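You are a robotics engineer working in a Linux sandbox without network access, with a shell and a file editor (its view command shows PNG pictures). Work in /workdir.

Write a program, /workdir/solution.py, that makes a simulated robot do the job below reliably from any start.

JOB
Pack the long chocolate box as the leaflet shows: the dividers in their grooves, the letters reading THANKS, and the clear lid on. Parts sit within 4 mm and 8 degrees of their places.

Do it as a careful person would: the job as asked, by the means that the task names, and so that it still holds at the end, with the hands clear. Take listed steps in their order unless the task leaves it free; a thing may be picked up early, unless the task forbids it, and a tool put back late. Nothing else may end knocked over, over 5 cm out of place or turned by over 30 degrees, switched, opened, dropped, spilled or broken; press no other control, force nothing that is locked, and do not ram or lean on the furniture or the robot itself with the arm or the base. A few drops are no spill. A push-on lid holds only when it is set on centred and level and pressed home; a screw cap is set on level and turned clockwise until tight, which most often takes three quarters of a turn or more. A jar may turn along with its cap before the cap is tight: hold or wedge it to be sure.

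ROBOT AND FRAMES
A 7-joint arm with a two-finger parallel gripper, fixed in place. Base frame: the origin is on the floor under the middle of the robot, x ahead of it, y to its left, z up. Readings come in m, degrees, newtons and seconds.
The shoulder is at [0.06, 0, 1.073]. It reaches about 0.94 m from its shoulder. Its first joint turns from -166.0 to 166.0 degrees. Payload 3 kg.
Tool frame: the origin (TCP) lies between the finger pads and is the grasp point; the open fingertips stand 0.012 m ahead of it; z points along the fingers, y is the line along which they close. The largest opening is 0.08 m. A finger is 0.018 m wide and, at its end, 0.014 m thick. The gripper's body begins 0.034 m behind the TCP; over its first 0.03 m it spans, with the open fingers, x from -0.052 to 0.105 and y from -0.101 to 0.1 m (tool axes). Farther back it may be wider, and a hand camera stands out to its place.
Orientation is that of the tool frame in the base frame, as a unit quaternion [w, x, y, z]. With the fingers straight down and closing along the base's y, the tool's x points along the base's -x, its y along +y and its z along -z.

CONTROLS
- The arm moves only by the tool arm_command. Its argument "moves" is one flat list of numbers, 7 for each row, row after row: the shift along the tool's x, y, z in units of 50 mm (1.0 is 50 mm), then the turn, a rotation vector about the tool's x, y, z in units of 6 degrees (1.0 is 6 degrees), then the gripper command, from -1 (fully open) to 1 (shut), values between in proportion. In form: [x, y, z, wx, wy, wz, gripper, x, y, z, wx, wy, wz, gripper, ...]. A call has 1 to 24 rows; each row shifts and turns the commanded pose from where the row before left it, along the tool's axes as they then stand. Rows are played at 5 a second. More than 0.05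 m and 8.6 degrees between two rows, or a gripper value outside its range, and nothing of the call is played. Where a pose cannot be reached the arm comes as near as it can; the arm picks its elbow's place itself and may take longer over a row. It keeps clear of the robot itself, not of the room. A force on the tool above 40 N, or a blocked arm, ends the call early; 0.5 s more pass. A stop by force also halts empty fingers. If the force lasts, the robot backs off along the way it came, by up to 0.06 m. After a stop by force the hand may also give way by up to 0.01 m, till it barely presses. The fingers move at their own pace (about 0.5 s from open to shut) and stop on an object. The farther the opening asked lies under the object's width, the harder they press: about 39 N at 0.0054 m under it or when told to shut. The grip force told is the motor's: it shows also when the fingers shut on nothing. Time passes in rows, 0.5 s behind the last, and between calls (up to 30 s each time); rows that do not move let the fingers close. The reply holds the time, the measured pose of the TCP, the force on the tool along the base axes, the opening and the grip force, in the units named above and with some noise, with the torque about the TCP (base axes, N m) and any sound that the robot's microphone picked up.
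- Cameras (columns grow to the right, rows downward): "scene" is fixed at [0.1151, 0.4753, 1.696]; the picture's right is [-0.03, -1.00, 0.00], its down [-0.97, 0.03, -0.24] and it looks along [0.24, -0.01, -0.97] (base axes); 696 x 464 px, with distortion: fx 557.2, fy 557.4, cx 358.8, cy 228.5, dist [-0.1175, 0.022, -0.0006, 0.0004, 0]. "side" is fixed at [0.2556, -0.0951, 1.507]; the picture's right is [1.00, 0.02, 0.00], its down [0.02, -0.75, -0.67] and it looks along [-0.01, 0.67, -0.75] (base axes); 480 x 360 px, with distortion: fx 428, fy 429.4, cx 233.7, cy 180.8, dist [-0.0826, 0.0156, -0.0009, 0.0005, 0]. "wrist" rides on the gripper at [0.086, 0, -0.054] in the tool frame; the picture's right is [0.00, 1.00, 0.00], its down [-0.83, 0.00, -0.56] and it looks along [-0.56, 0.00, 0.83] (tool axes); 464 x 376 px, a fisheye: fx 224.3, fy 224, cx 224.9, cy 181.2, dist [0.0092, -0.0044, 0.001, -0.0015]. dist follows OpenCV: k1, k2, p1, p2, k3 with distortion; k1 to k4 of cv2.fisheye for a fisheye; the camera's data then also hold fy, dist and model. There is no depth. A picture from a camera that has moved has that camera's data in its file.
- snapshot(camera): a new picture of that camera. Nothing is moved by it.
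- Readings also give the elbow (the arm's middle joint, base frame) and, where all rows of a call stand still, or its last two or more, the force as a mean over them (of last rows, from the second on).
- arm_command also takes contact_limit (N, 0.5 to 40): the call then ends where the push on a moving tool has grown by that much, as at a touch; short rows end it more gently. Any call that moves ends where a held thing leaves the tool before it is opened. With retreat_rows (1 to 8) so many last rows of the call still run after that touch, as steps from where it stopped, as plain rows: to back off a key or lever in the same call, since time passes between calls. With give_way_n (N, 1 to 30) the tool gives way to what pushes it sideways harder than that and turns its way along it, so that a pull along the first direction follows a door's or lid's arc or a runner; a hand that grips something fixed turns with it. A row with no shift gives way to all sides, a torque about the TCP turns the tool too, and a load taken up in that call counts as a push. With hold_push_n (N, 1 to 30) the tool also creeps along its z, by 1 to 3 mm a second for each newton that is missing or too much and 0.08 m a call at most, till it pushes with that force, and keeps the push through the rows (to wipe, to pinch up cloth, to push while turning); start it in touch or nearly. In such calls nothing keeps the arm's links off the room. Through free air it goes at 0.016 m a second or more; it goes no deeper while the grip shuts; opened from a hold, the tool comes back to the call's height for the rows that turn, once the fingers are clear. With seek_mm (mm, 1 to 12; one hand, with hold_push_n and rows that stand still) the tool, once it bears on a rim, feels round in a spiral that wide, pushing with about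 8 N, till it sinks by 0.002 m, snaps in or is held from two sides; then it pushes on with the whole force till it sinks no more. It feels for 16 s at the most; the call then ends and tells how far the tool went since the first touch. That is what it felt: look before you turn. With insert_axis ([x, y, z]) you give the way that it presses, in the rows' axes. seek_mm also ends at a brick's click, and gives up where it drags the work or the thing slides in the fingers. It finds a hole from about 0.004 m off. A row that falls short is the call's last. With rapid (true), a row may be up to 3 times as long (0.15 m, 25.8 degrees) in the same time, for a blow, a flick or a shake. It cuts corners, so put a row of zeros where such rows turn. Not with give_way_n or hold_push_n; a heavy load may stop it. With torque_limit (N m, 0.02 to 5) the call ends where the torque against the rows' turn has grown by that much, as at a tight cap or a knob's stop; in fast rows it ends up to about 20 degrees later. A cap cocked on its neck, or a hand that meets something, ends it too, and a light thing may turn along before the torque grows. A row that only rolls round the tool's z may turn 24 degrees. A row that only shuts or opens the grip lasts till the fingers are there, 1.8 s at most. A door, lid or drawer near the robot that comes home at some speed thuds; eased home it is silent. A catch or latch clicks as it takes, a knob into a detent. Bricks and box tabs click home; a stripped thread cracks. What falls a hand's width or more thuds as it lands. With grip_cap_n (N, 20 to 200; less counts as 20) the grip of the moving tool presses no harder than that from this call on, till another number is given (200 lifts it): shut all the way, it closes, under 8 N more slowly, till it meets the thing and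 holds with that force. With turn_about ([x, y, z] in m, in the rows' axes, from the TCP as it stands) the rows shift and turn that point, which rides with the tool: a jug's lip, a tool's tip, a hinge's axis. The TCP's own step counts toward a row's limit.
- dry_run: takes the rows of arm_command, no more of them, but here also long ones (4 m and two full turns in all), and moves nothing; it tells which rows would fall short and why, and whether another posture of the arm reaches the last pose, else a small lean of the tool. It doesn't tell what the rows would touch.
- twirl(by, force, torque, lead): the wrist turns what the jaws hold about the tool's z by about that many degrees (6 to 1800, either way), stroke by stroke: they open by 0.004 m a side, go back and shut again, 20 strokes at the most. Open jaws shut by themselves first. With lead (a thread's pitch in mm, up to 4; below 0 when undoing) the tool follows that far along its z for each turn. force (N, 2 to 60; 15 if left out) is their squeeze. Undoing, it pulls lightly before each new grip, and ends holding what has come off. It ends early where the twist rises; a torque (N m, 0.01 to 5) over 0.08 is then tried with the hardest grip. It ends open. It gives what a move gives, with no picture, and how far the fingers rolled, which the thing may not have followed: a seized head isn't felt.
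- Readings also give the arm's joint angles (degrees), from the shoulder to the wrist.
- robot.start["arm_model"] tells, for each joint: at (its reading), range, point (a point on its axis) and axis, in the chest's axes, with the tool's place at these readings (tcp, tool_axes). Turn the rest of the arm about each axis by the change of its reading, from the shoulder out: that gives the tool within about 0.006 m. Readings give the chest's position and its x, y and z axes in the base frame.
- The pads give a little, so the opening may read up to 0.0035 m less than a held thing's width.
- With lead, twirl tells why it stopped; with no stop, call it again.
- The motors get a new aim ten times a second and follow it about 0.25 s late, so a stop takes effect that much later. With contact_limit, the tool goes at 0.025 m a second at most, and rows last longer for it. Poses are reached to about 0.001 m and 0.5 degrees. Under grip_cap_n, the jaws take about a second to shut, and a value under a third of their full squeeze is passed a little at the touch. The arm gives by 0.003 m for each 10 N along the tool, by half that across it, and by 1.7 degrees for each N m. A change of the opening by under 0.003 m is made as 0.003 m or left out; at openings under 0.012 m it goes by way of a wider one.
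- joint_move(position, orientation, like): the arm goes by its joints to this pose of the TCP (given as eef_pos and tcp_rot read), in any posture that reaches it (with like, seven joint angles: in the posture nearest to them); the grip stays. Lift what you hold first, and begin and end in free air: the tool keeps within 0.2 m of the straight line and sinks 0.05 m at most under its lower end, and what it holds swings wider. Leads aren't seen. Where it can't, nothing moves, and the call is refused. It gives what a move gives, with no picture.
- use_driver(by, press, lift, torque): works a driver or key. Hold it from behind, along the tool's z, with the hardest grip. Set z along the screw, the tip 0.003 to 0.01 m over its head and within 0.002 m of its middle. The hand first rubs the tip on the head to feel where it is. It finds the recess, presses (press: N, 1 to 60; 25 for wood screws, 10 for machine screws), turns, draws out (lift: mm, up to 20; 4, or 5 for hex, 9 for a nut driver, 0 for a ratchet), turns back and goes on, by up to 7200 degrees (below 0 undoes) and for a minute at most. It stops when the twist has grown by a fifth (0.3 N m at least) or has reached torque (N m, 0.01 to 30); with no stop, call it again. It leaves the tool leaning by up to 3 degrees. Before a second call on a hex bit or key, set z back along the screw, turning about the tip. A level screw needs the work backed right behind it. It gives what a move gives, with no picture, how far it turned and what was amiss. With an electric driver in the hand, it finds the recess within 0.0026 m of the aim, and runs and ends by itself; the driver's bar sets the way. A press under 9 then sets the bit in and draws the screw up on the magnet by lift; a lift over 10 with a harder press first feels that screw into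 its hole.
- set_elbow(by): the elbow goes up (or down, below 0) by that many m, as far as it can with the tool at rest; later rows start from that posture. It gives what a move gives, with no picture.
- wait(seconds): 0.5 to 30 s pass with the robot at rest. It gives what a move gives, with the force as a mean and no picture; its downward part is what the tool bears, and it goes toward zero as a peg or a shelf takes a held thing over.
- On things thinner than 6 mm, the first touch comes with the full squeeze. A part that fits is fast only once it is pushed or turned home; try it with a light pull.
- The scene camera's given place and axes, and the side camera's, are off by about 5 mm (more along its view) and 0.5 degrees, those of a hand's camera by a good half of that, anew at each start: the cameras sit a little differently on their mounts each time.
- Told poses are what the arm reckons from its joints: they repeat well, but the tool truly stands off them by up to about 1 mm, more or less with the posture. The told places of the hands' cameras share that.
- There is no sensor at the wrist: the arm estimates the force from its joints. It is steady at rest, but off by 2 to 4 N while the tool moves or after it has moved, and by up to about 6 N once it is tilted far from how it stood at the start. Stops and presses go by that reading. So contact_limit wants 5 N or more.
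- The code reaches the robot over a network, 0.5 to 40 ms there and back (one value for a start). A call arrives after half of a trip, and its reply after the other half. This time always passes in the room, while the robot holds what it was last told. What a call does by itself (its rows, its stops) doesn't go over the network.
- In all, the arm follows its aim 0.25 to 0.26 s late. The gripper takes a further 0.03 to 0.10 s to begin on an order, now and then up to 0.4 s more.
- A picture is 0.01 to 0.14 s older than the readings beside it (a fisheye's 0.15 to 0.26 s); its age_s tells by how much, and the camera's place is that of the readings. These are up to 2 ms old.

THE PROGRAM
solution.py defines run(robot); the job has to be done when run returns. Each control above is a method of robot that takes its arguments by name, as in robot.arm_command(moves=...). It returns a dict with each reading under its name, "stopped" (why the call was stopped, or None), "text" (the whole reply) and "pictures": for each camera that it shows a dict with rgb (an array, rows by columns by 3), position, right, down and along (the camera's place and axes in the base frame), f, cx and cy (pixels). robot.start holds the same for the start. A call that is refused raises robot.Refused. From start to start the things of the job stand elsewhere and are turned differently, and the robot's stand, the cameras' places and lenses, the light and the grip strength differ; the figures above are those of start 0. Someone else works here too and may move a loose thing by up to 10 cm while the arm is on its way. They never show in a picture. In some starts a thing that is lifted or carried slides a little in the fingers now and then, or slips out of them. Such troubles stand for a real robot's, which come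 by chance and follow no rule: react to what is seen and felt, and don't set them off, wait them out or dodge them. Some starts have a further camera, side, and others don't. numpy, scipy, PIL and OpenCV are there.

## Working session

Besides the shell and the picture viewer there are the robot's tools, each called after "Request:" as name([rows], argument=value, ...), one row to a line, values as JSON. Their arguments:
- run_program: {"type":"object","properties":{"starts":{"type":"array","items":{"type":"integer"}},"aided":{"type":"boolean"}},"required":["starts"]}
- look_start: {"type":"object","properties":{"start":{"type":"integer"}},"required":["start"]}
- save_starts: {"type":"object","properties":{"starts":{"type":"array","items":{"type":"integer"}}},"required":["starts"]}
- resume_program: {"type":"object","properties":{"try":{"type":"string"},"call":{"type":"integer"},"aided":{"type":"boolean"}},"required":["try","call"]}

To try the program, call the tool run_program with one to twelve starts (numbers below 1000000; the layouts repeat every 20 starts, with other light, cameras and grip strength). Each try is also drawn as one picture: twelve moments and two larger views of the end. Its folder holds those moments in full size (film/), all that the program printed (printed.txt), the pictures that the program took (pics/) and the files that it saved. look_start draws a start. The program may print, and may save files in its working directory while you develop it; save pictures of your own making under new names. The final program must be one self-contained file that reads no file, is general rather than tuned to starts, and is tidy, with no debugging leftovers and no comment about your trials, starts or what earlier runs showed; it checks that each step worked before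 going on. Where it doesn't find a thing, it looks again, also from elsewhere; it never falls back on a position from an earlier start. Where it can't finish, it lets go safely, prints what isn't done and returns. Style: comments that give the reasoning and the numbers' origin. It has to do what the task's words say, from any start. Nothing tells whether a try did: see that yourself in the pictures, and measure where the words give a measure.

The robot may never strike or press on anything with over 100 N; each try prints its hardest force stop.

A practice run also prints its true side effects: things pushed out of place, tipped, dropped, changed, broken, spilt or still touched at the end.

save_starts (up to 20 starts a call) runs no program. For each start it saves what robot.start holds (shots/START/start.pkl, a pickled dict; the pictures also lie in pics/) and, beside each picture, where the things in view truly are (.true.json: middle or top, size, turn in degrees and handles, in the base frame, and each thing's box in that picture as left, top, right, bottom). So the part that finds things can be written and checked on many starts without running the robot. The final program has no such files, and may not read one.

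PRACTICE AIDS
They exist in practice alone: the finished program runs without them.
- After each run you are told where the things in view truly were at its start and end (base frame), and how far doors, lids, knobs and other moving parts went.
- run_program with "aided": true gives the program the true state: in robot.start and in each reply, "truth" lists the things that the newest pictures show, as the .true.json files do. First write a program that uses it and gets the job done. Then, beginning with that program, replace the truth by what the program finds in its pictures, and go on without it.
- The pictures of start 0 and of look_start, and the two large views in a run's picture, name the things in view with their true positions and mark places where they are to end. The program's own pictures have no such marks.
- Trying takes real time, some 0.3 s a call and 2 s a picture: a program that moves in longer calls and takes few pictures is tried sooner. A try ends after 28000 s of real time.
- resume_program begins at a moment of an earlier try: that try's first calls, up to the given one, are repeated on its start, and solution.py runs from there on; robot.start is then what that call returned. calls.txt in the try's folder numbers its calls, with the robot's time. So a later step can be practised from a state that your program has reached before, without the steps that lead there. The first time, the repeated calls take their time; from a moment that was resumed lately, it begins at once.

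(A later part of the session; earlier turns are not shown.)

View /workdir/runs/031_start149/film.png

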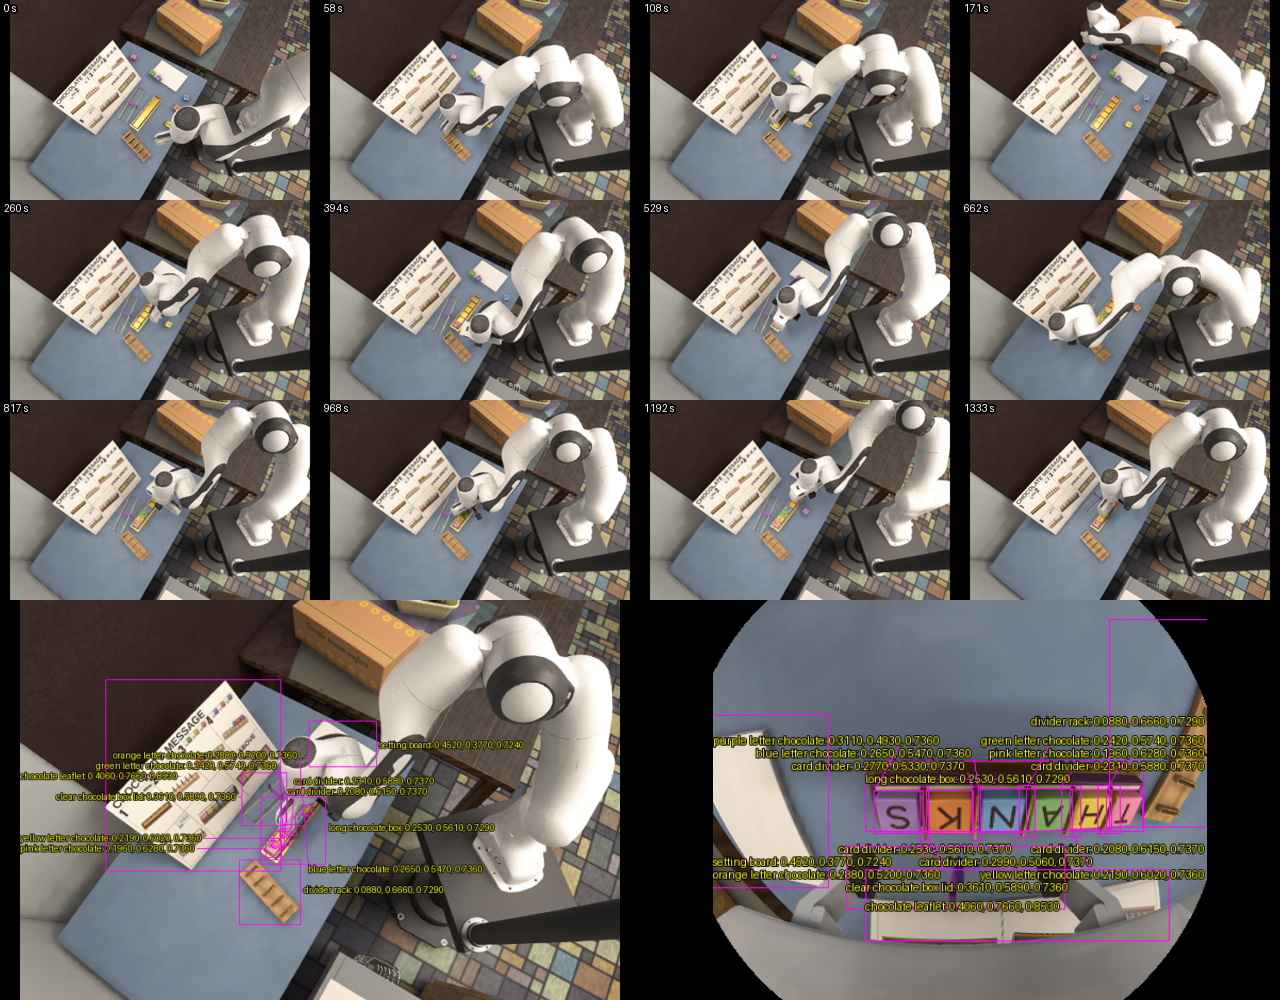

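```bash
cd /workdir && wc -l src/*.py && cat src/a_geometry.py src/b_vision.py
```

```text
   135 src/a_geometry.py
   251 src/b_vision.py
   130 src/c_parts.py
   155 src/d_survey.py
   136 src/e_letters.py
   104 src/e_loose.py
   178 src/f_arm.py
   302 src/g_job.py
   639 src/h_pack.py
  2030 total
"""Pack the chocolate box: five dividers, the letters THANKS, the clear lid.

Everything is measured with the wrist camera. A survey from above finds the parts by colour; close
up, models of their edges are fitted to the pictures. The box is measured again from right above
each place, in the same picture as the held part, so that the arm's own errors cancel.

Lengths are mm and angles degrees. Poses are 4 x 4 matrices in the base frame, with z counted from
the table top. The parts' sizes were measured on close pictures of them.
"""
import copy
from contextlib import suppress
from functools import lru_cache, partial
from itertools import islice, product

import cv2
import numpy as np
from scipy import ndimage
from scipy.optimize import least_squares
from scipy.spatial.transform import Rotation

# ---------------------------------------------------------------------------------------- poses

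TABLE_HEIGHT = 720.0    # nominal; every close fit measures the height of its part again
SHOULDER = np.array([60.0, 0.0, 1073.0 - TABLE_HEIGHT])


def pose(position=(0, 0, 0), axes=np.eye(3)):
    matrix = np.eye(4)
    matrix[:3, :3], matrix[:3, 3] = axes, position
    return matrix


def shift(x=0.0, y=0.0, z=0.0):
    return pose((x, y, z))


def turn(x=0.0, y=0.0, z=0.0):
    """The turn by a rotation vector."""
    return pose(axes=cv2.Rodrigues(np.radians([x, y, z]))[0])


def step(six):
    """The pose of a shift and a rotation vector, given as six numbers."""
    return shift(*six[:3]) @ turn(*six[3:])


def six_of(matrix):
    return np.r_[matrix[:3, 3], Rotation.from_matrix(matrix[:3, :3]).as_rotvec(degrees=True)]


def inv(matrix):
    return pose(-matrix[:3, 3] @ matrix[:3, :3], matrix[:3, :3].T)


def apply(matrix, points):
    return np.asarray(points, float) @ matrix[:3, :3].T + matrix[:3, 3]


def flat(x, y, heading, z=0.0):
    """The pose of something that stands level."""
    return shift(x, y, z) @ turn(z=heading)


def heading_of(matrix):
    return np.degrees(np.arctan2(matrix[1, 0], matrix[0, 0]))


def tilt_of(matrix):
    return np.degrees(np.arccos(np.clip(matrix[2, 2], -1, 1)))


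def levelled(matrix):
    return flat(matrix[0, 3], matrix[1, 3], heading_of(matrix), matrix[2, 3])


def raised(matrix, height):
    return shift(z=height) @ matrix


def wrap(angle):
    return (angle + 180) % 360 - 180


def distance(a, b):
    return np.linalg.norm(a[:3, 3] - b[:3, 3])


def azimuth(point):
    """The direction of a point as seen from the shoulder."""
    return np.degrees(np.arctan2(point[1] - SHOULDER[1], point[0] - SHOULDER[0]))


DOWN = turn(x=180)      # turns a level frame into that of a tool that points down, same x


class Block:
    """A cuboid, given by two corners in a frame: an obstacle, or something that hides the view."""

    def __init__(self, low, high, frame=np.eye(4)):
        low, high = np.minimum(low, high), np.maximum(low, high)
        self.frame = frame @ shift(*(low + high) / 2)
        self.half = (high - low) / 2

    def moved(self, matrix):
        return Block(-self.half, self.half, matrix @ self.frame)

    def grown(self, margin):
        return Block(-self.half - margin, self.half + margin, self.frame)

    def gap(self, points):
        """The distance of each point from the block, below 0 inside."""
        out = np.abs(apply(inv(self.frame), points)) - self.half
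        return np.linalg.norm(np.maximum(out, 0), axis=-1) + np.minimum(out.max(-1), 0)

    def hides(self, points, eye):
        """Which points are hidden from the eye; those on the visible surface are not."""
        local = inv(self.frame)
        start = apply(local, points)
        ray = apply(local, eye) - start
        ray[np.abs(ray) < 1e-9] = 1e-9
        a, b = (0.4 - self.half - start) / ray, (self.half - 0.4 - start) / ray
        enter, leave = np.minimum(a, b).max(-1), np.maximum(a, b).min(-1)
        return (leave > np.maximum(enter, 0)) & (enter < 1)

    def surface(self, spacing):
        """Points all over the block's faces."""
        lines = [np.linspace(-h, h, int(np.ceil(2 * h / spacing)) + 1) for h in self.half]
        points = np.stack(np.meshgrid(*lines), -1).reshape(-1, 3)
        return apply(self.frame, points[(np.abs(points) > self.half - 1e-6).any(1)])


def centred(x, y, bottom, top, frame=np.eye(4)):
    """A block of half sizes x and y around the z axis."""
    return Block((-x, -y, bottom), (x, y, top), frame)


# ------------------------------------------------------------------------------------- pictures

# The wrist camera in the tool frame, as told; the true mount is a few mm off (see calibrate).
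MOUNT = pose((85.6, -0.4, -52.9), np.array([[0, 1, 0], [-0.8268, 0, -0.5625], [-0.5625, 0, 0.8268]]).T)

# Colours as (log red/green, log blue/green), once the picture is balanced so that the table top
# has TABLE_RGB. Shadows and exposure leave such ratios alone.
TABLE_RGB = np.array([95.0, 115.0, 145.0])
HUES = dict(table=(-0.19, 0.23), white=(-0.02, 0.03), gold=(0.18, -0.88), wood=(0.24, -0.35),
            plum=(0.45, 0.3), ribbon=(0.55, 0.75), T=(0.4, 0.21), H=(0.09, -0.68),
            A=(-0.3, -0.36), N=(-0.33, 0.32), K=(0.42, -0.46), S=(0.19, 0.42))
# Mixes of red, green and blue that bring out the edges between the parts' colours.
MIXES = dict(light=(0.33, 0.34, 0.33), blue=(0, 0, 1), green=(0, 1, 0), yellow=(0.4, 0.4, -0.8),
             gold=(0, 0.65, -1), warm=(0.6, 0, -0.6), violet=(0.5, -1, 0.5))


def hand_blocks(opening):
    """The fingers and the hand's body in the tool frame."""
    blocks = [Block((-28, -102, -100), (28, 102, -34))]
    for side in (1, -1):
        pad = opening / 2
        blocks += [Block((-9.5, side * pad, -8), (9.5, side * (pad + 14), 12)),
                   Block((-10.5, side * (pad + 3), -20), (10.5, side * (pad + 21), -8)),
                   Block((-11.5, side * (pad + 8), -34), (11.5, side * (pad + 28), -20))]
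    return blocks


class View:
    """A picture of the wrist camera, with the tool's pose at that moment."""

    def __init__(self, picture, opening, mount, gain):
        axes = np.column_stack([picture[name] for name in ('right', 'down', 'along')])
        told = pose(np.multiply(picture['position'], 1000) - (0, 0, TABLE_HEIGHT),
                    Rotation.from_matrix(axes).as_matrix())
        self.tool = told @ inv(MOUNT)
        self.mount = mount
        self.picture = picture
        self.hand = [block.moved(self.tool) for block in hand_blocks(opening)]
        self.balance(gain)

    def balance(self, gain):
        self.rgb = (self.picture['rgb'] * gain).astype(np.float32)
        logs = np.log(cv2.GaussianBlur(self.rgb, (0, 0), 0.7) + 4)
        self.hue = logs[..., [0, 2]] - logs[..., [1]]
        self.channels = {}

    @property
    def camera(self):
        return self.tool @ self.mount

    def project(self, points, camera=None):
        """Pixels of points, by the fisheye model."""
        local = apply(inv(self.camera if camera is None else camera), points)
        off_axis = np.hypot(local[..., 0], local[..., 1]) + 1e-9
        angle = np.arctan2(off_axis, local[..., 2])
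        lens = self.picture
        scale = angle * np.polyval([*lens['dist'][::-1], 1], angle ** 2) / off_axis
        return local[..., :2] * scale[..., None] * (lens['f'], lens['fy']) + (lens['cx'], lens['cy'])

    def sees(self, points, blocks=()):
        """Which points are in the picture, and hidden neither by the hand nor by the blocks."""
        pixels = self.project(points)
        size = np.array(self.rgb.shape[1::-1])
        seen = ((pixels > 4) & (pixels < size - 5)).all(-1)
        seen &= np.linalg.norm(pixels - size / 2, axis=-1) < 225      # the lens's round field
        for block in [*self.hand, *blocks]:
            seen[seen] = ~block.hides(points[seen], self.camera[:3, 3])
        return seen

    def channel(self, name):
        """A grey picture: a mix of the colours, or for a letter how far (in percent) the hue has
        gone from that of the table or board towards the letter's."""
        if name not in self.channels:
            if name in MIXES:
                image = self.rgb @ np.float32(MIXES[name])
            else:
                ways = [np.subtract(HUES[name], HUES[ground]) for ground in ('table', 'white')]
                offset = self.hue - HUES[name]
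                image = 100 + 100 * np.min([offset @ way / (way @ way) for way in ways], 0)
                aside = np.min([np.abs(offset @ (way[1], -way[0])) / np.linalg.norm(way) for way in ways], 0)
                image = np.clip(image, -20, 110) * (1 - ramp(aside, 0.14, 0.3))
            self.channels[name] = image.astype(np.float32)
        return self.channels[name]

    def be_picky(self, letter):
        """On the box or the rack, H and K have to be told from gold and wood. By this measure of
        redness H has 0, gold 0.05 to 0.2, wood 0.15 to 0.23, and K 0.35."""
        redness = self.hue @ np.float32((1, 0.12))
        keep = dict(H=1 - ramp(redness, 0.03, 0.06), K=ramp(redness, 0.23, 0.29)).get(letter, 1)
        self.channels[letter] = self.channel(letter) * keep


def ramp(values, low, high):
    return np.clip((values - low) / (high - low), 0, 1)


def sample(image, pixels):
    """The image's values at a two-dimensional array of pixels."""
    return cv2.remap(image, pixels.astype(np.float32), None, cv2.INTER_LINEAR,
                     borderMode=cv2.BORDER_REPLICATE)


# --------------------------------------------------------------------------------- edge fitting

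class Model:
    """A part's visible edges as sample points, and the blocks that it is made of."""

    def __init__(self, edges, blocks=()):
        """An edge is (from, to, samples, the direction in which the channel grows, channel). One
        that shows only as part of the outline adds the normals of its two faces."""
        rows = [(np.add(a, np.subtract(b, a) * (i + 0.5) / count), np.subtract(b, a), rising, name,
                 faces or np.zeros((2, 3)))
                for a, b, count, rising, name, *faces in edges for i in range(count)]
        self.points, self.along, self.rising, self.names, self.faces = map(np.array, zip(*rows))
        self.along = self.along / np.linalg.norm(self.along, axis=1, keepdims=True)
        self.blocks = list(blocks)

    def at(self, where):
        return [block.moved(where) for block in self.blocks]


def outline(x, y, z, channel, sign, counts):
    """The four edges of a level rectangle; the channel grows outward for sign 1."""
    edges = []
    for s in (1, -1):
        edges += [((2 - x, s * y, z), (x - 2, s * y, z), counts[0], (0, s * sign, 0), channel),
                  ((s * x, 2 - y, z), (s * x, y - 2, z), counts[1], (s * sign, 0, 0), channel)]
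    return edges


SIGNS = np.array([(x, y, z) for x in (1, -1) for y in (1, -1) for z in (1, -1)])


def body_edges(half, inset, counts, channel, middle=(0, 0, 0)):
    """The twelve edges of a cuboid, each used where it forms the outline. Seen aslant, a rounded
    edge's outline lies inside the sharp corner: by `inset`."""
    edges, unit = [], np.eye(3)
    for i, j, k in ((0, 1, 2), (1, 2, 0), (2, 0, 1)):
        for s, t in SIGNS[:4, 1:]:
            corner = (s * unit[i] + t * unit[j]) * np.subtract(half, inset) + middle
            length = 0.85 * unit[k] * half
            edges.append((corner - length, corner + length, counts[k], -s * unit[i] - t * unit[j], channel,
                          s * unit[i], t * unit[j]))
    return edges


PROFILE_STEP = 0.25     # px between the samples across an edge


def edge_profiles(model, view, where, blocks, reach):
    """For the model's visible points: their indices, pixels, image normals, and the slope of the
    picture along each normal, out to `reach` pixels either way."""
    points = apply(where, model.points)
    beside = apply(where, model.points + 0.8 * model.rising)
    blocks = [*blocks, *model.at(where)]
    pixels = view.project(points)
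    along = view.project(apply(where, model.points + 0.1 * model.along)) - pixels
    along /= np.linalg.norm(along, axis=1, keepdims=True) + 1e-12
    normals = along[:, ::-1] * (-1, 1)
    rise = ((view.project(beside) - pixels) * normals).sum(1)
    normals *= np.sign(rise)[:, None]
    facing = np.einsum('nfk,nk->nf', model.faces, apply(inv(where), view.camera[:3, 3]) - model.points)
    shows = np.where(model.faces.any((1, 2)), facing.prod(1) < 0, view.sees(beside, blocks))
    index = np.flatnonzero(shows & view.sees(points, blocks) & (np.abs(rise) > 0.1))
    offsets = np.arange(-reach - 1, reach + 1.01, PROFILE_STEP)
    values = np.zeros((len(index), len(offsets)))
    for name in set(model.names[index]):
        mine = model.names[index] == name
        i = index[mine]
        across = pixels[i, None] + normals[i, None] * offsets[:, None]
        for aside in (-0.7, 0, 0.7):
            values[mine] += sample(view.channel(name), across + aside * along[i, None]) / 3
    slopes = ndimage.gaussian_filter1d(values, 2.4, axis=1, order=1, mode='nearest') / PROFILE_STEP
    return index, pixels[index], normals[index], slopes[:, 4:-4]


def best_draw(slopes, jacobian, sigma, reach):
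    """Of many random changes of the pose, the one that lays most points on edges."""
    strength = ndimage.gaussian_filter1d(np.clip(slopes / 12, -0.3, 1), reach / 2.5, axis=1, mode='constant')
    random, best = np.random.default_rng(0), np.zeros(len(sigma))
    for spread in (1, 0.4, 0.15):
        draws = best + random.normal(size=(1000, len(sigma))) * sigma * spread
        draws[0] = best
        columns = np.clip((draws @ jacobian.T + reach) / PROFILE_STEP + 0.5, 0, slopes.shape[1] - 1)
        scores = strength[np.arange(len(slopes)), columns.astype(int)].mean(1)
        best = draws[np.argmax(scores - 0.002 * ((draws / sigma) ** 2).sum(1))]
    return best


def nearest_edges(slopes, reach):
    """The offset of the strongest near edge in each profile, and whether there is one."""
    offsets = np.arange(slopes.shape[1]) * PROFILE_STEP - reach
    left, middle, right = slopes[:, :-2], slopes[:, 1:-1], slopes[:, 2:]
    peaks = (middle >= left) & (middle > right) & (middle > 3)
    merit = np.where(peaks, middle * np.exp(-(offsets[1:-1] / reach) ** 2), 0)
    at = np.arange(len(slopes)), merit.argmax(1)
    vertex = (left[at] - right[at]) / np.minimum(2 * (left[at] - 2 * middle[at] + right[at]), -1e-9)
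    return offsets[1:-1][at[1]] + PROFILE_STEP * np.clip(vertex, -1, 1), peaks.any(1)


def fit(model, views, guess, sigma, blocks=(), reach=8):
    """Move a model from its guessed pose until its edges lie on those of the pictures.

    sigma tells how far off the guess may be, along and about the model's axes. Returns the pose
    and the share of the visible edges that were found where the model has them.
    """
    sigma, x, share = np.add(sigma, 1e-3), np.zeros(6), 0.0
    for stage, reach in enumerate((reach, 3, 2, 1.5, 1.5)):
        slopes, jacobian, by_hue = [], [], []
        for view in views:
            index, pixels, normals, profile = edge_profiles(model, view, guess @ step(x), blocks, reach)
            nudged = [view.project(apply(guess @ step(x + nudge), model.points[index])) for nudge in 0.01 * np.eye(6)]
            slopes.append(profile)
            jacobian.append(((nudged - pixels) * normals).sum(2).T / 0.01)
            by_hue += [name not in MIXES for name in model.names[index]]
        slopes, jacobian = np.vstack(slopes), np.vstack(jacobian)
        if len(slopes) < 6:
            return guess, 0.0
        if stage == 0:
            x = best_draw(slopes, jacobian, sigma, reach)
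            continue
        # Blur makes the brighter side's hue spread, by some 0.7 px: one more unknown, lest the
        # size of an outline be mistaken for its distance.
        jacobian, spread, start = np.column_stack([jacobian, by_hue]), np.r_[sigma, 0.7], np.r_[x, 0]
        offsets, found = nearest_edges(slopes, reach)
        change = np.zeros(7)
        for _ in range(6):      # least squares with Cauchy weights; an edge is good to 0.5 px
            misses = offsets - jacobian @ change
            weights = found / (1 + (3 * misses / reach) ** 2) / 0.5 ** 2
            change = np.linalg.solve(jacobian.T * weights @ jacobian + np.diag(spread ** -2),
                                     jacobian.T @ (weights * offsets) - start / spread ** 2)
        x = x + change[:6]
        share = np.mean(found & (np.abs(misses) < 0.9))
    return guess @ step(x), share


def fit_mount(model, views, sightings, guess):
    """The camera's mount and a level model's pose that best explain where each view alone has it."""
    points = [model.points[view.sees(apply(seen, model.points))][::5] for view, seen in zip(views, sightings)]
    pixels = [view.project(apply(seen, own)) for view, seen, own in zip(views, sightings, points)]
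    # The mount is told to some 3 mm and 0.3 degrees, and the table's height is known.
    sigma = np.array([3, 3, 3, 0.3, 0.3, 0.3, 10, 10, 0.5, 0.05, 0.05, 2])

    def misses(x):
        mount, where = MOUNT @ step(x[:6]), guess @ step(x[6:])
        # The arm's own errors shift all points of a view alike, so each counts for little.
        return np.concatenate([(view.project(apply(where, own), view.tool @ mount) - seen).ravel() / 3
                               for view, own, seen in zip(views, points, pixels)] + [x / sigma])
    x = least_squares(misses, np.zeros(12), loss='soft_l1').x
    return MOUNT @ step(x[:6]), guess @ step(x[6:])
```

```bash
cd /workdir && cat src/c_parts.py src/d_survey.py
```

```text
# ---------------------------------------------------------------------------------------- parts

WORD = 'THANKS'
PITCH = 35.5            # from groove to groove
FLOOR, RIM = 4.0, 18.0  # the box's floor and the top of its walls, over the table
BOARD = 8.0             # the thickness of the setting board
CARD = np.array([19.0, 1.0, 13.0])          # half sizes
LETTER = np.array([15.0, 15.0, 12.0])
LID = np.array([111.0, 25.0, 16.0])
PLATE = np.array([30.0, 90.0, 5.0])         # of the dividers' rack


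def box_model():
    """A gold base, plum walls, and cream liners with the grooves between them. x is the long way."""
    edges = (outline(108, 22, RIM, 'green', 1, (20, 8)) + outline(108, 22, FLOOR, 'yellow', 1, (20, 8))
             + body_edges((115.5, 29.5, 2), 0.2, (24, 10, 0), 'yellow', (0, 0, 2)))
    blocks = [centred(115.5, 29.5, 0, FLOOR)]
    for s in (1, -1):
        blocks += [Block((-108, s * 16.5, FLOOR), (108, s * 22, RIM)),
                   Block((s * 105.5, -22, FLOOR), (s * 108, 22, RIM))]
        edges.append(((s * 105.5, -14, FLOOR), (s * 105.5, 14, FLOOR), 6, (-s, 0, 0), 'yellow'))
        for cell in range(6):
            a, b = (cell - 3) * PITCH + 2, (cell - 2) * PITCH - 2
            edges += [((a + 2, s * 19.5, RIM), (b - 2, s * 19.5, RIM), 4, (0, -s, 0), 'light'),
                      ((a + 2, s * 16.5, RIM), (b - 2, s * 16.5, RIM), 4, (0, s, 0), 'blue')]
            if cell > 0:
                edges += [((x, s * 17.2, RIM), (x, s * 18.8, RIM), 2, (way, 0, 0), 'blue')
                          for x, way in ((a, 1), (a - 4, -1))]
    return Model(edges, blocks)


def rack_model():
    """A wooden plate with five slot frames, 36 mm apart along y."""
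    edges = body_edges(PLATE, 0.3, (14, 24, 0), 'warm', (0, 0, 5))
    return Model(edges, [centred(30, 90, 0, 10)] + [centred(21.2, 2.8, 10, 18, shift(y=36 * i))
                                                    for i in range(-2, 3)])


def lid_edges():
    """Of the clear lid only two gold lines on its top and the ribbon round its middle show."""
    x, y, z = LID
    lines, ribbon = [], []
    for s in (1, -1):
        ribbon.append(((s * 4, 4 - y, z), (s * 4, y - 4, z), 10, (-s, 0, 0), 'violet'))
        for t in (1, -1):
            lines += [((t * 8, s * y, z), (t * (x - 3), s * y, z), 12, (0, -s, 0), 'yellow'),
                      ((t * 8, s * (y - 3), z), (t * (x - 3), s * (y - 3), z), 12, (0, s, 0), 'yellow'),
                      ((t * (x - 1), s * (y - 1.8), z), (t * (x - 1), s * (y - 1.2), z), 2, (-t, 0, 0), 'yellow')]
    return lines, ribbon


def held_card_model():
    """A held divider is seen edge on. Only its near end shows for sure, down to its rounded corner."""
    x, y, z = CARD
    edges = [((x - 0.5, -0.3, 0.5 - z), (x - 0.5, 0.3, 0.5 - z), 8, (0, 0, 1), 'gold')]
    return Model(edges + [((x, s * y, 2 - z), (x, s * y, 4), 6, (0, -s, 0), 'yellow') for s in (1, -1)])


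def seated_card_model():
    """A divider in the box is gold on gold; only its ends, over the walls, stand out."""
    return Model([edge for s in (1, -1) for edge in body_edges((3, 1, 6), 0, (4, 3, 8), 'gold', (s * 16, 0, 7))
                  if all(normal[2] >= 0 and s * normal[0] >= 0 for normal in edge[-2:])])


LEAN = turn(x=-27)      # the leaflet leans back from its foot, which lies along x


def leaflet_model():
    corner = [apply(LEAN, [(s * 210, 0, 3), (s * 210, 0, 290)]) for s in (1, -1)]
    edges = [((-205, 0, 0), (205, 0, 0), 40, LEAN[:3, 2], 'light'),
             (*corner[0], 25, (-1, 0, 0), 'light'), (*corner[1], 25, (1, 0, 0), 'light')]
    stand = [Block((-210, 0, 0), (210, 195, 3)), Block((-112, 100, 0), (112, 195, 190))]      # a sole and gussets
    return Model(edges, [Block((-210, 0, 0), (210, 3, 297), LEAN), *stand])


def s_curve():
    half = [(5.8, 6.6), (2.8, 8.9), (0, 9.3), (-4.2, 8.3), (-6.5, 4.7), (-4.7, 1.5), (0, 0)]
    return [half, [(-x, -y) for x, y in half]]


# The piped letters as strokes, 2.3 mm wide; x is the reader's right, y is up.
STROKES = dict(T=[[(-7, 9), (7, 9)], [(0, 9), (0, -9.5)]],
               H=[[(-7.1, 9), (-7.1, -9)], [(7.1, 9), (7.1, -9)], [(-7.1, 0), (7.1, 0)]],
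               A=[[(-7.2, -9.3), (0, 8.7), (7.2, -9.3)], [(-4.5, -3.3), (4.5, -3.3)]],
               N=[[(-7.1, -9), (-7.1, 9), (7.1, -9), (7.1, 9)]],
               K=[[(-6.2, 9), (-6.2, -9)], [(-6, -1), (6.6, 9)], [(-1.8, 1.2), (7.2, -9.3)]],
               S=s_curve())
TWO_WAY = 'HNS'         # these read the same when turned half round


def segments_of(letter):
    return [(np.array(a), np.array(b)) for line in STROKES[letter] for a, b in zip(line, line[1:])]


def stroke_distance(letter, points):
    """How far points of the top face are from the middle of the nearest stroke."""
    gaps = []
    for a, b in segments_of(letter):
        share = np.clip((points - a) @ (b - a) / ((b - a) @ (b - a)), 0, 1)
        gaps.append(np.linalg.norm(points - a - share[..., None] * (b - a), axis=-1))
    return np.min(gaps, 0)


BOX, RACK, LEAFLET = box_model(), rack_model(), leaflet_model()
LID_LINES, RIBBON = map(Model, lid_edges())
LID_MODEL = Model(sum(lid_edges(), []))
HELD_CARD, SEATED_CARD = held_card_model(), seated_card_model()


def fit_held_card(view, guess, sigma):
    """Like fit. An edge in the background could be taken for the card's corner, so its end is first
    followed down to where it stops being more yellow than what lies to both sides of it."""
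    slides = np.outer(np.arange(-16, 16, 0.25), (1, 0, 0) if sigma[0] > sigma[2] else (0, 0, -1))
    lines = [slides + (CARD[0] - 0.5, y, 0.5 - CARD[2]) for y in (0, 2.5, -2.5)]
    middle, left, right = sample(view.channel('yellow'), view.project(apply(guess, lines)))
    ridge = middle - np.maximum(left, right)
    end = np.argmax(np.cumsum(ridge - max(np.percentile(ridge, 75) / 2, 6))[20:-20]) + 20
    card, beyond = slice(end - 20, end - 4), slice(end + 6, end + 20)
    if min(ridge[card].min(), middle[card].min() - middle[beyond].max()) < 8:
        return guess, 0.0
    return fit(HELD_CARD, [view], guess @ shift(*slides[end]), sigma, reach=2)


def fit_lid(view, guess, sigma, blocks=()):
    """Like fit. The gold lines leave the lid's place along them open, so the ribbon has to show too."""
    where, _ = fit(LID_LINES, [view], guess, sigma, blocks, 20)
    where, ribbon = fit(RIBBON, [view], where, (8, 0, 0, 0, 0, 0), blocks, 40)
    where, share = fit(LID_MODEL, [view], where, np.minimum(sigma, (1, 0.5, 0.5, 0.2, 0.3, 0.3)), blocks, 3)
    return where, min(share, ribbon)

# --------------------------------------------------------------------------------------- survey

def table_gain(view, centre):
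    """Gains for red, green and blue that give the table top its usual colour. The table is the
    commonest colour around the middle of the work."""
    grid = np.mgrid[-250:250:5, -250:250:5, 0:1].reshape(3, 100, 100).transpose(1, 2, 0) + (*centre, 0)
    pixels, seen = view.project(grid), view.sees(grid)
    colours, hues = sample(view.rgb, pixels)[seen], sample(view.hue, pixels)[seen]
    bluish = hues[:, 1] - hues[:, 0] > np.percentile(hues[:, 1] - hues[:, 0], 80) - 0.08
    return TABLE_RGB / np.median(colours[bluish], 0)


def likeness(view, name, width):
    """How like the named colour each pixel is, from 0 to 1."""
    return np.exp(-0.5 * ((view.hue - np.float32(HUES[name])) ** 2).sum(-1) / width ** 2)


def whiteness(view):
    return ramp(likeness(view, 'white', 0.12), 0.1, 0.5) * ramp(view.channel('light'), 100, 140)


def tableness(view):
    return ramp(likeness(view, 'table', 0.08), 0.2, 0.6) * ramp(view.channel('light'), 30, 50)


def gold_lines(view):
    yellow = view.channel('yellow')
    return ramp(cv2.GaussianBlur(yellow, (0, 0), 0.7) - cv2.medianBlur(yellow, 5), 2, 12)


def letter_colour(view, letter, darkest=30):
    """How surely a pixel is the letter's. Its glossy sides take on much of the table's colour."""
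    least = 55 if letter == 'N' else 40
    return ramp(view.channel(letter), least - 10, least + 10) * ramp(view.channel('light'), darkest, 1.5 * darkest)


class Chart:
    """The table seen from straight above, put together from several views."""
    CELL, REACH = 2.5, 600

    def __init__(self, views, centre):
        self.views, self.origin = views, np.subtract(centre, self.REACH)
        line = np.arange(0, 2 * self.REACH, self.CELL)
        self.xy = np.stack(np.meshgrid(line, line), -1) + self.origin
        self.blocks, self.lookups = [], {}

    def hide(self, blocks):
        self.blocks, self.lookups = self.blocks + blocks, {}

    def lookup(self, view, height):
        """The pixel and the weight of each cell, worked out on a coarser grid."""
        size = self.xy.shape[:2]
        coarse = cv2.resize(self.xy, None, fx=0.25, fy=0.25, interpolation=cv2.INTER_AREA)
        points = np.dstack([coarse, np.full(coarse.shape[:2], height)])
        seen = view.sees(points, self.blocks + [block.grown(4) for block in view.hand])
        # Things far out in a picture are small and seen from the side: they count less.
        weight = seen * (300 / np.linalg.norm(points - view.camera[:3, 3], axis=-1)) ** 4
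        return cv2.resize(view.project(points), size), cv2.resize(weight, size)

    def layer(self, measure, height):
        """A measure of the pictures at that height, as a mean of the views that see the spot."""
        if height not in self.lookups:
            self.lookups[height] = [self.lookup(view, height) for view in self.views]
        total = sum(sample(measure(view).astype(np.float32), pixels) * weight
                    for view, (pixels, weight) in zip(self.views, self.lookups[height]))
        return (total / (sum(weight for _, weight in self.lookups[height]) + 1e-3)).astype(np.float32)

    def covered(self, where, x, y):
        """The cells under a rectangle of half sizes x and y."""
        return (np.abs((self.xy - where[:2, 3]) @ levelled(where)[:2, :2]) < (x, y)).all(-1)

    def peaks(self, score, count, apart):
        """The cells and scores of the best places, each some mm from the better ones."""
        score, found = score.copy(), []
        for _ in range(count):
            cell = np.unravel_index(score.argmax(), score.shape)
            found.append((cell, score[cell]))
            score[np.linalg.norm(self.xy - self.xy[cell], axis=-1) < apart] = -np.inf
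        return found

    def match(self, probes, span, count=3):
        """The level poses that suit a template best. A probe is (layer, weight, rectangles); the
        layer's mean over the rectangles (x0, x1, y0, y1) goes into the score with that weight."""
        size = len(self.xy)
        best, angles = np.full((size, size), -np.inf), np.zeros((size, size))
        for angle in np.arange(0, span, 3.0):
            matrix = cv2.getRotationMatrix2D((size / 2, size / 2), angle, 1)
            score = np.zeros((size, size), np.float32)
            for layer, weight, rectangles in probes:
                turned = cv2.warpAffine(layer, matrix, (size, size))
                for rectangle in rectangles:
                    x0, x1, y0, y1 = np.round(np.divide(rectangle, self.CELL)).astype(int)
                    mean = cv2.blur(turned, (x1 - x0 + 1, y1 - y0 + 1), anchor=(0, 0))
                    score += weight / len(rectangles) * np.roll(mean, (-y0, -x0), (0, 1))
            score = cv2.warpAffine(score, matrix, (size, size), flags=cv2.WARP_INVERSE_MAP)
            angles[score > best] = angle
            best = np.maximum(best, score)
        return [flat(*self.xy[cell], angles[cell]) for cell, _ in self.peaks(best, count, 25)]

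    def find(self, model, probes, least, span=180, height=0.0):
        """The best match whose edges then fit the pictures too, or None."""
        for guess in self.match(probes, span):
            where, share = fit(model, self.views, guess @ shift(z=height), (5, 5, 2, 0, 0, 2), self.blocks, 6)
            if share > least:
                return where
        return None


def block_probes(layer, x, y):
    """A template: the layer is high on a rectangle, and low along its sides and ends."""
    return [(layer, 1, [(-x, x, -y, y)]),
            (layer, -0.5, [(-x, x, y + 5, y + 12), (-x, x, -y - 12, -y - 5)]),
            (layer, -0.5, [(x + 5, x + 12, -y, y), (-x - 12, -x - 5, -y, y)])]


def find_leaflet(chart):
    white, table = chart.layer(whiteness, 0), chart.layer(tableness, 0)
    return chart.find(LEAFLET, [(white, 1.5, [(-205, 205, 5, 30)]), (table, 0.5, [(-205, 205, -20, -5)]),
                                (white, -1, [(-205, 205, -20, -5)]),
                                (white, -0.7, [(218, 240, 0, 20), (-240, -218, 0, 20)])], 0.75, 360)


def find_box(chart, taken):
    solid = chart.layer(lambda view: 1 - np.maximum(tableness(view), whiteness(view)), 10)
    gold = chart.layer(lambda view: ramp(-view.hue[..., 1], 0.35, 0.7), 10)
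    return chart.find(BOX, block_probes(solid * ~taken, 115, 29) + block_probes(0.5 * gold, 115, 29), 0.42)


def find_rack(chart, taken):
    warm = chart.layer(lambda view: ramp(view.hue[..., 0] - view.hue[..., 1], 0.1, 0.4), 10)
    return chart.find(RACK, block_probes(warm * ~taken, 30, 90), 0.55)


def find_lid(chart, taken):
    lines = chart.layer(gold_lines, 32) * ~taken
    ribbon = chart.layer(lambda view: ramp(view.channel('violet'), 20, 50), 32)
    return chart.find(LID_MODEL, [(lines, 1, [(-108, 108, 22, 25), (-108, 108, -25, -22)]),
                                  (lines, -1, [(-108, 108, -15, 15)]), (ribbon, 0.3, [(-3, 3, -22, 22)])],
                      0.4, height=LID[2])


def bare_table(chart):
    """The cells where the table top shows: blue patches larger than any tile of the floor."""
    labels, _ = ndimage.label(ndimage.binary_opening(chart.layer(tableness, 0) > 0.6, np.ones((3, 3))))
    return (labels > 0) & (np.bincount(labels.ravel())[labels] * chart.CELL ** 2 > 80 ** 2)


def letter_patches(chart, letter, allowed):
    """Likely places of a letter, the best first: letter-sized patches of its colour."""
    colour = chart.layer(lambda view: letter_colour(view, letter), 22)
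    inner, outer = cv2.blur(colour, (11, 11)), cv2.blur(colour, (27, 27))
    score = (inner - 1.5 * outer) * allowed
    return [chart.xy[cell] for cell, value in chart.peaks(score, 3, 40) if value > 0.15]
```

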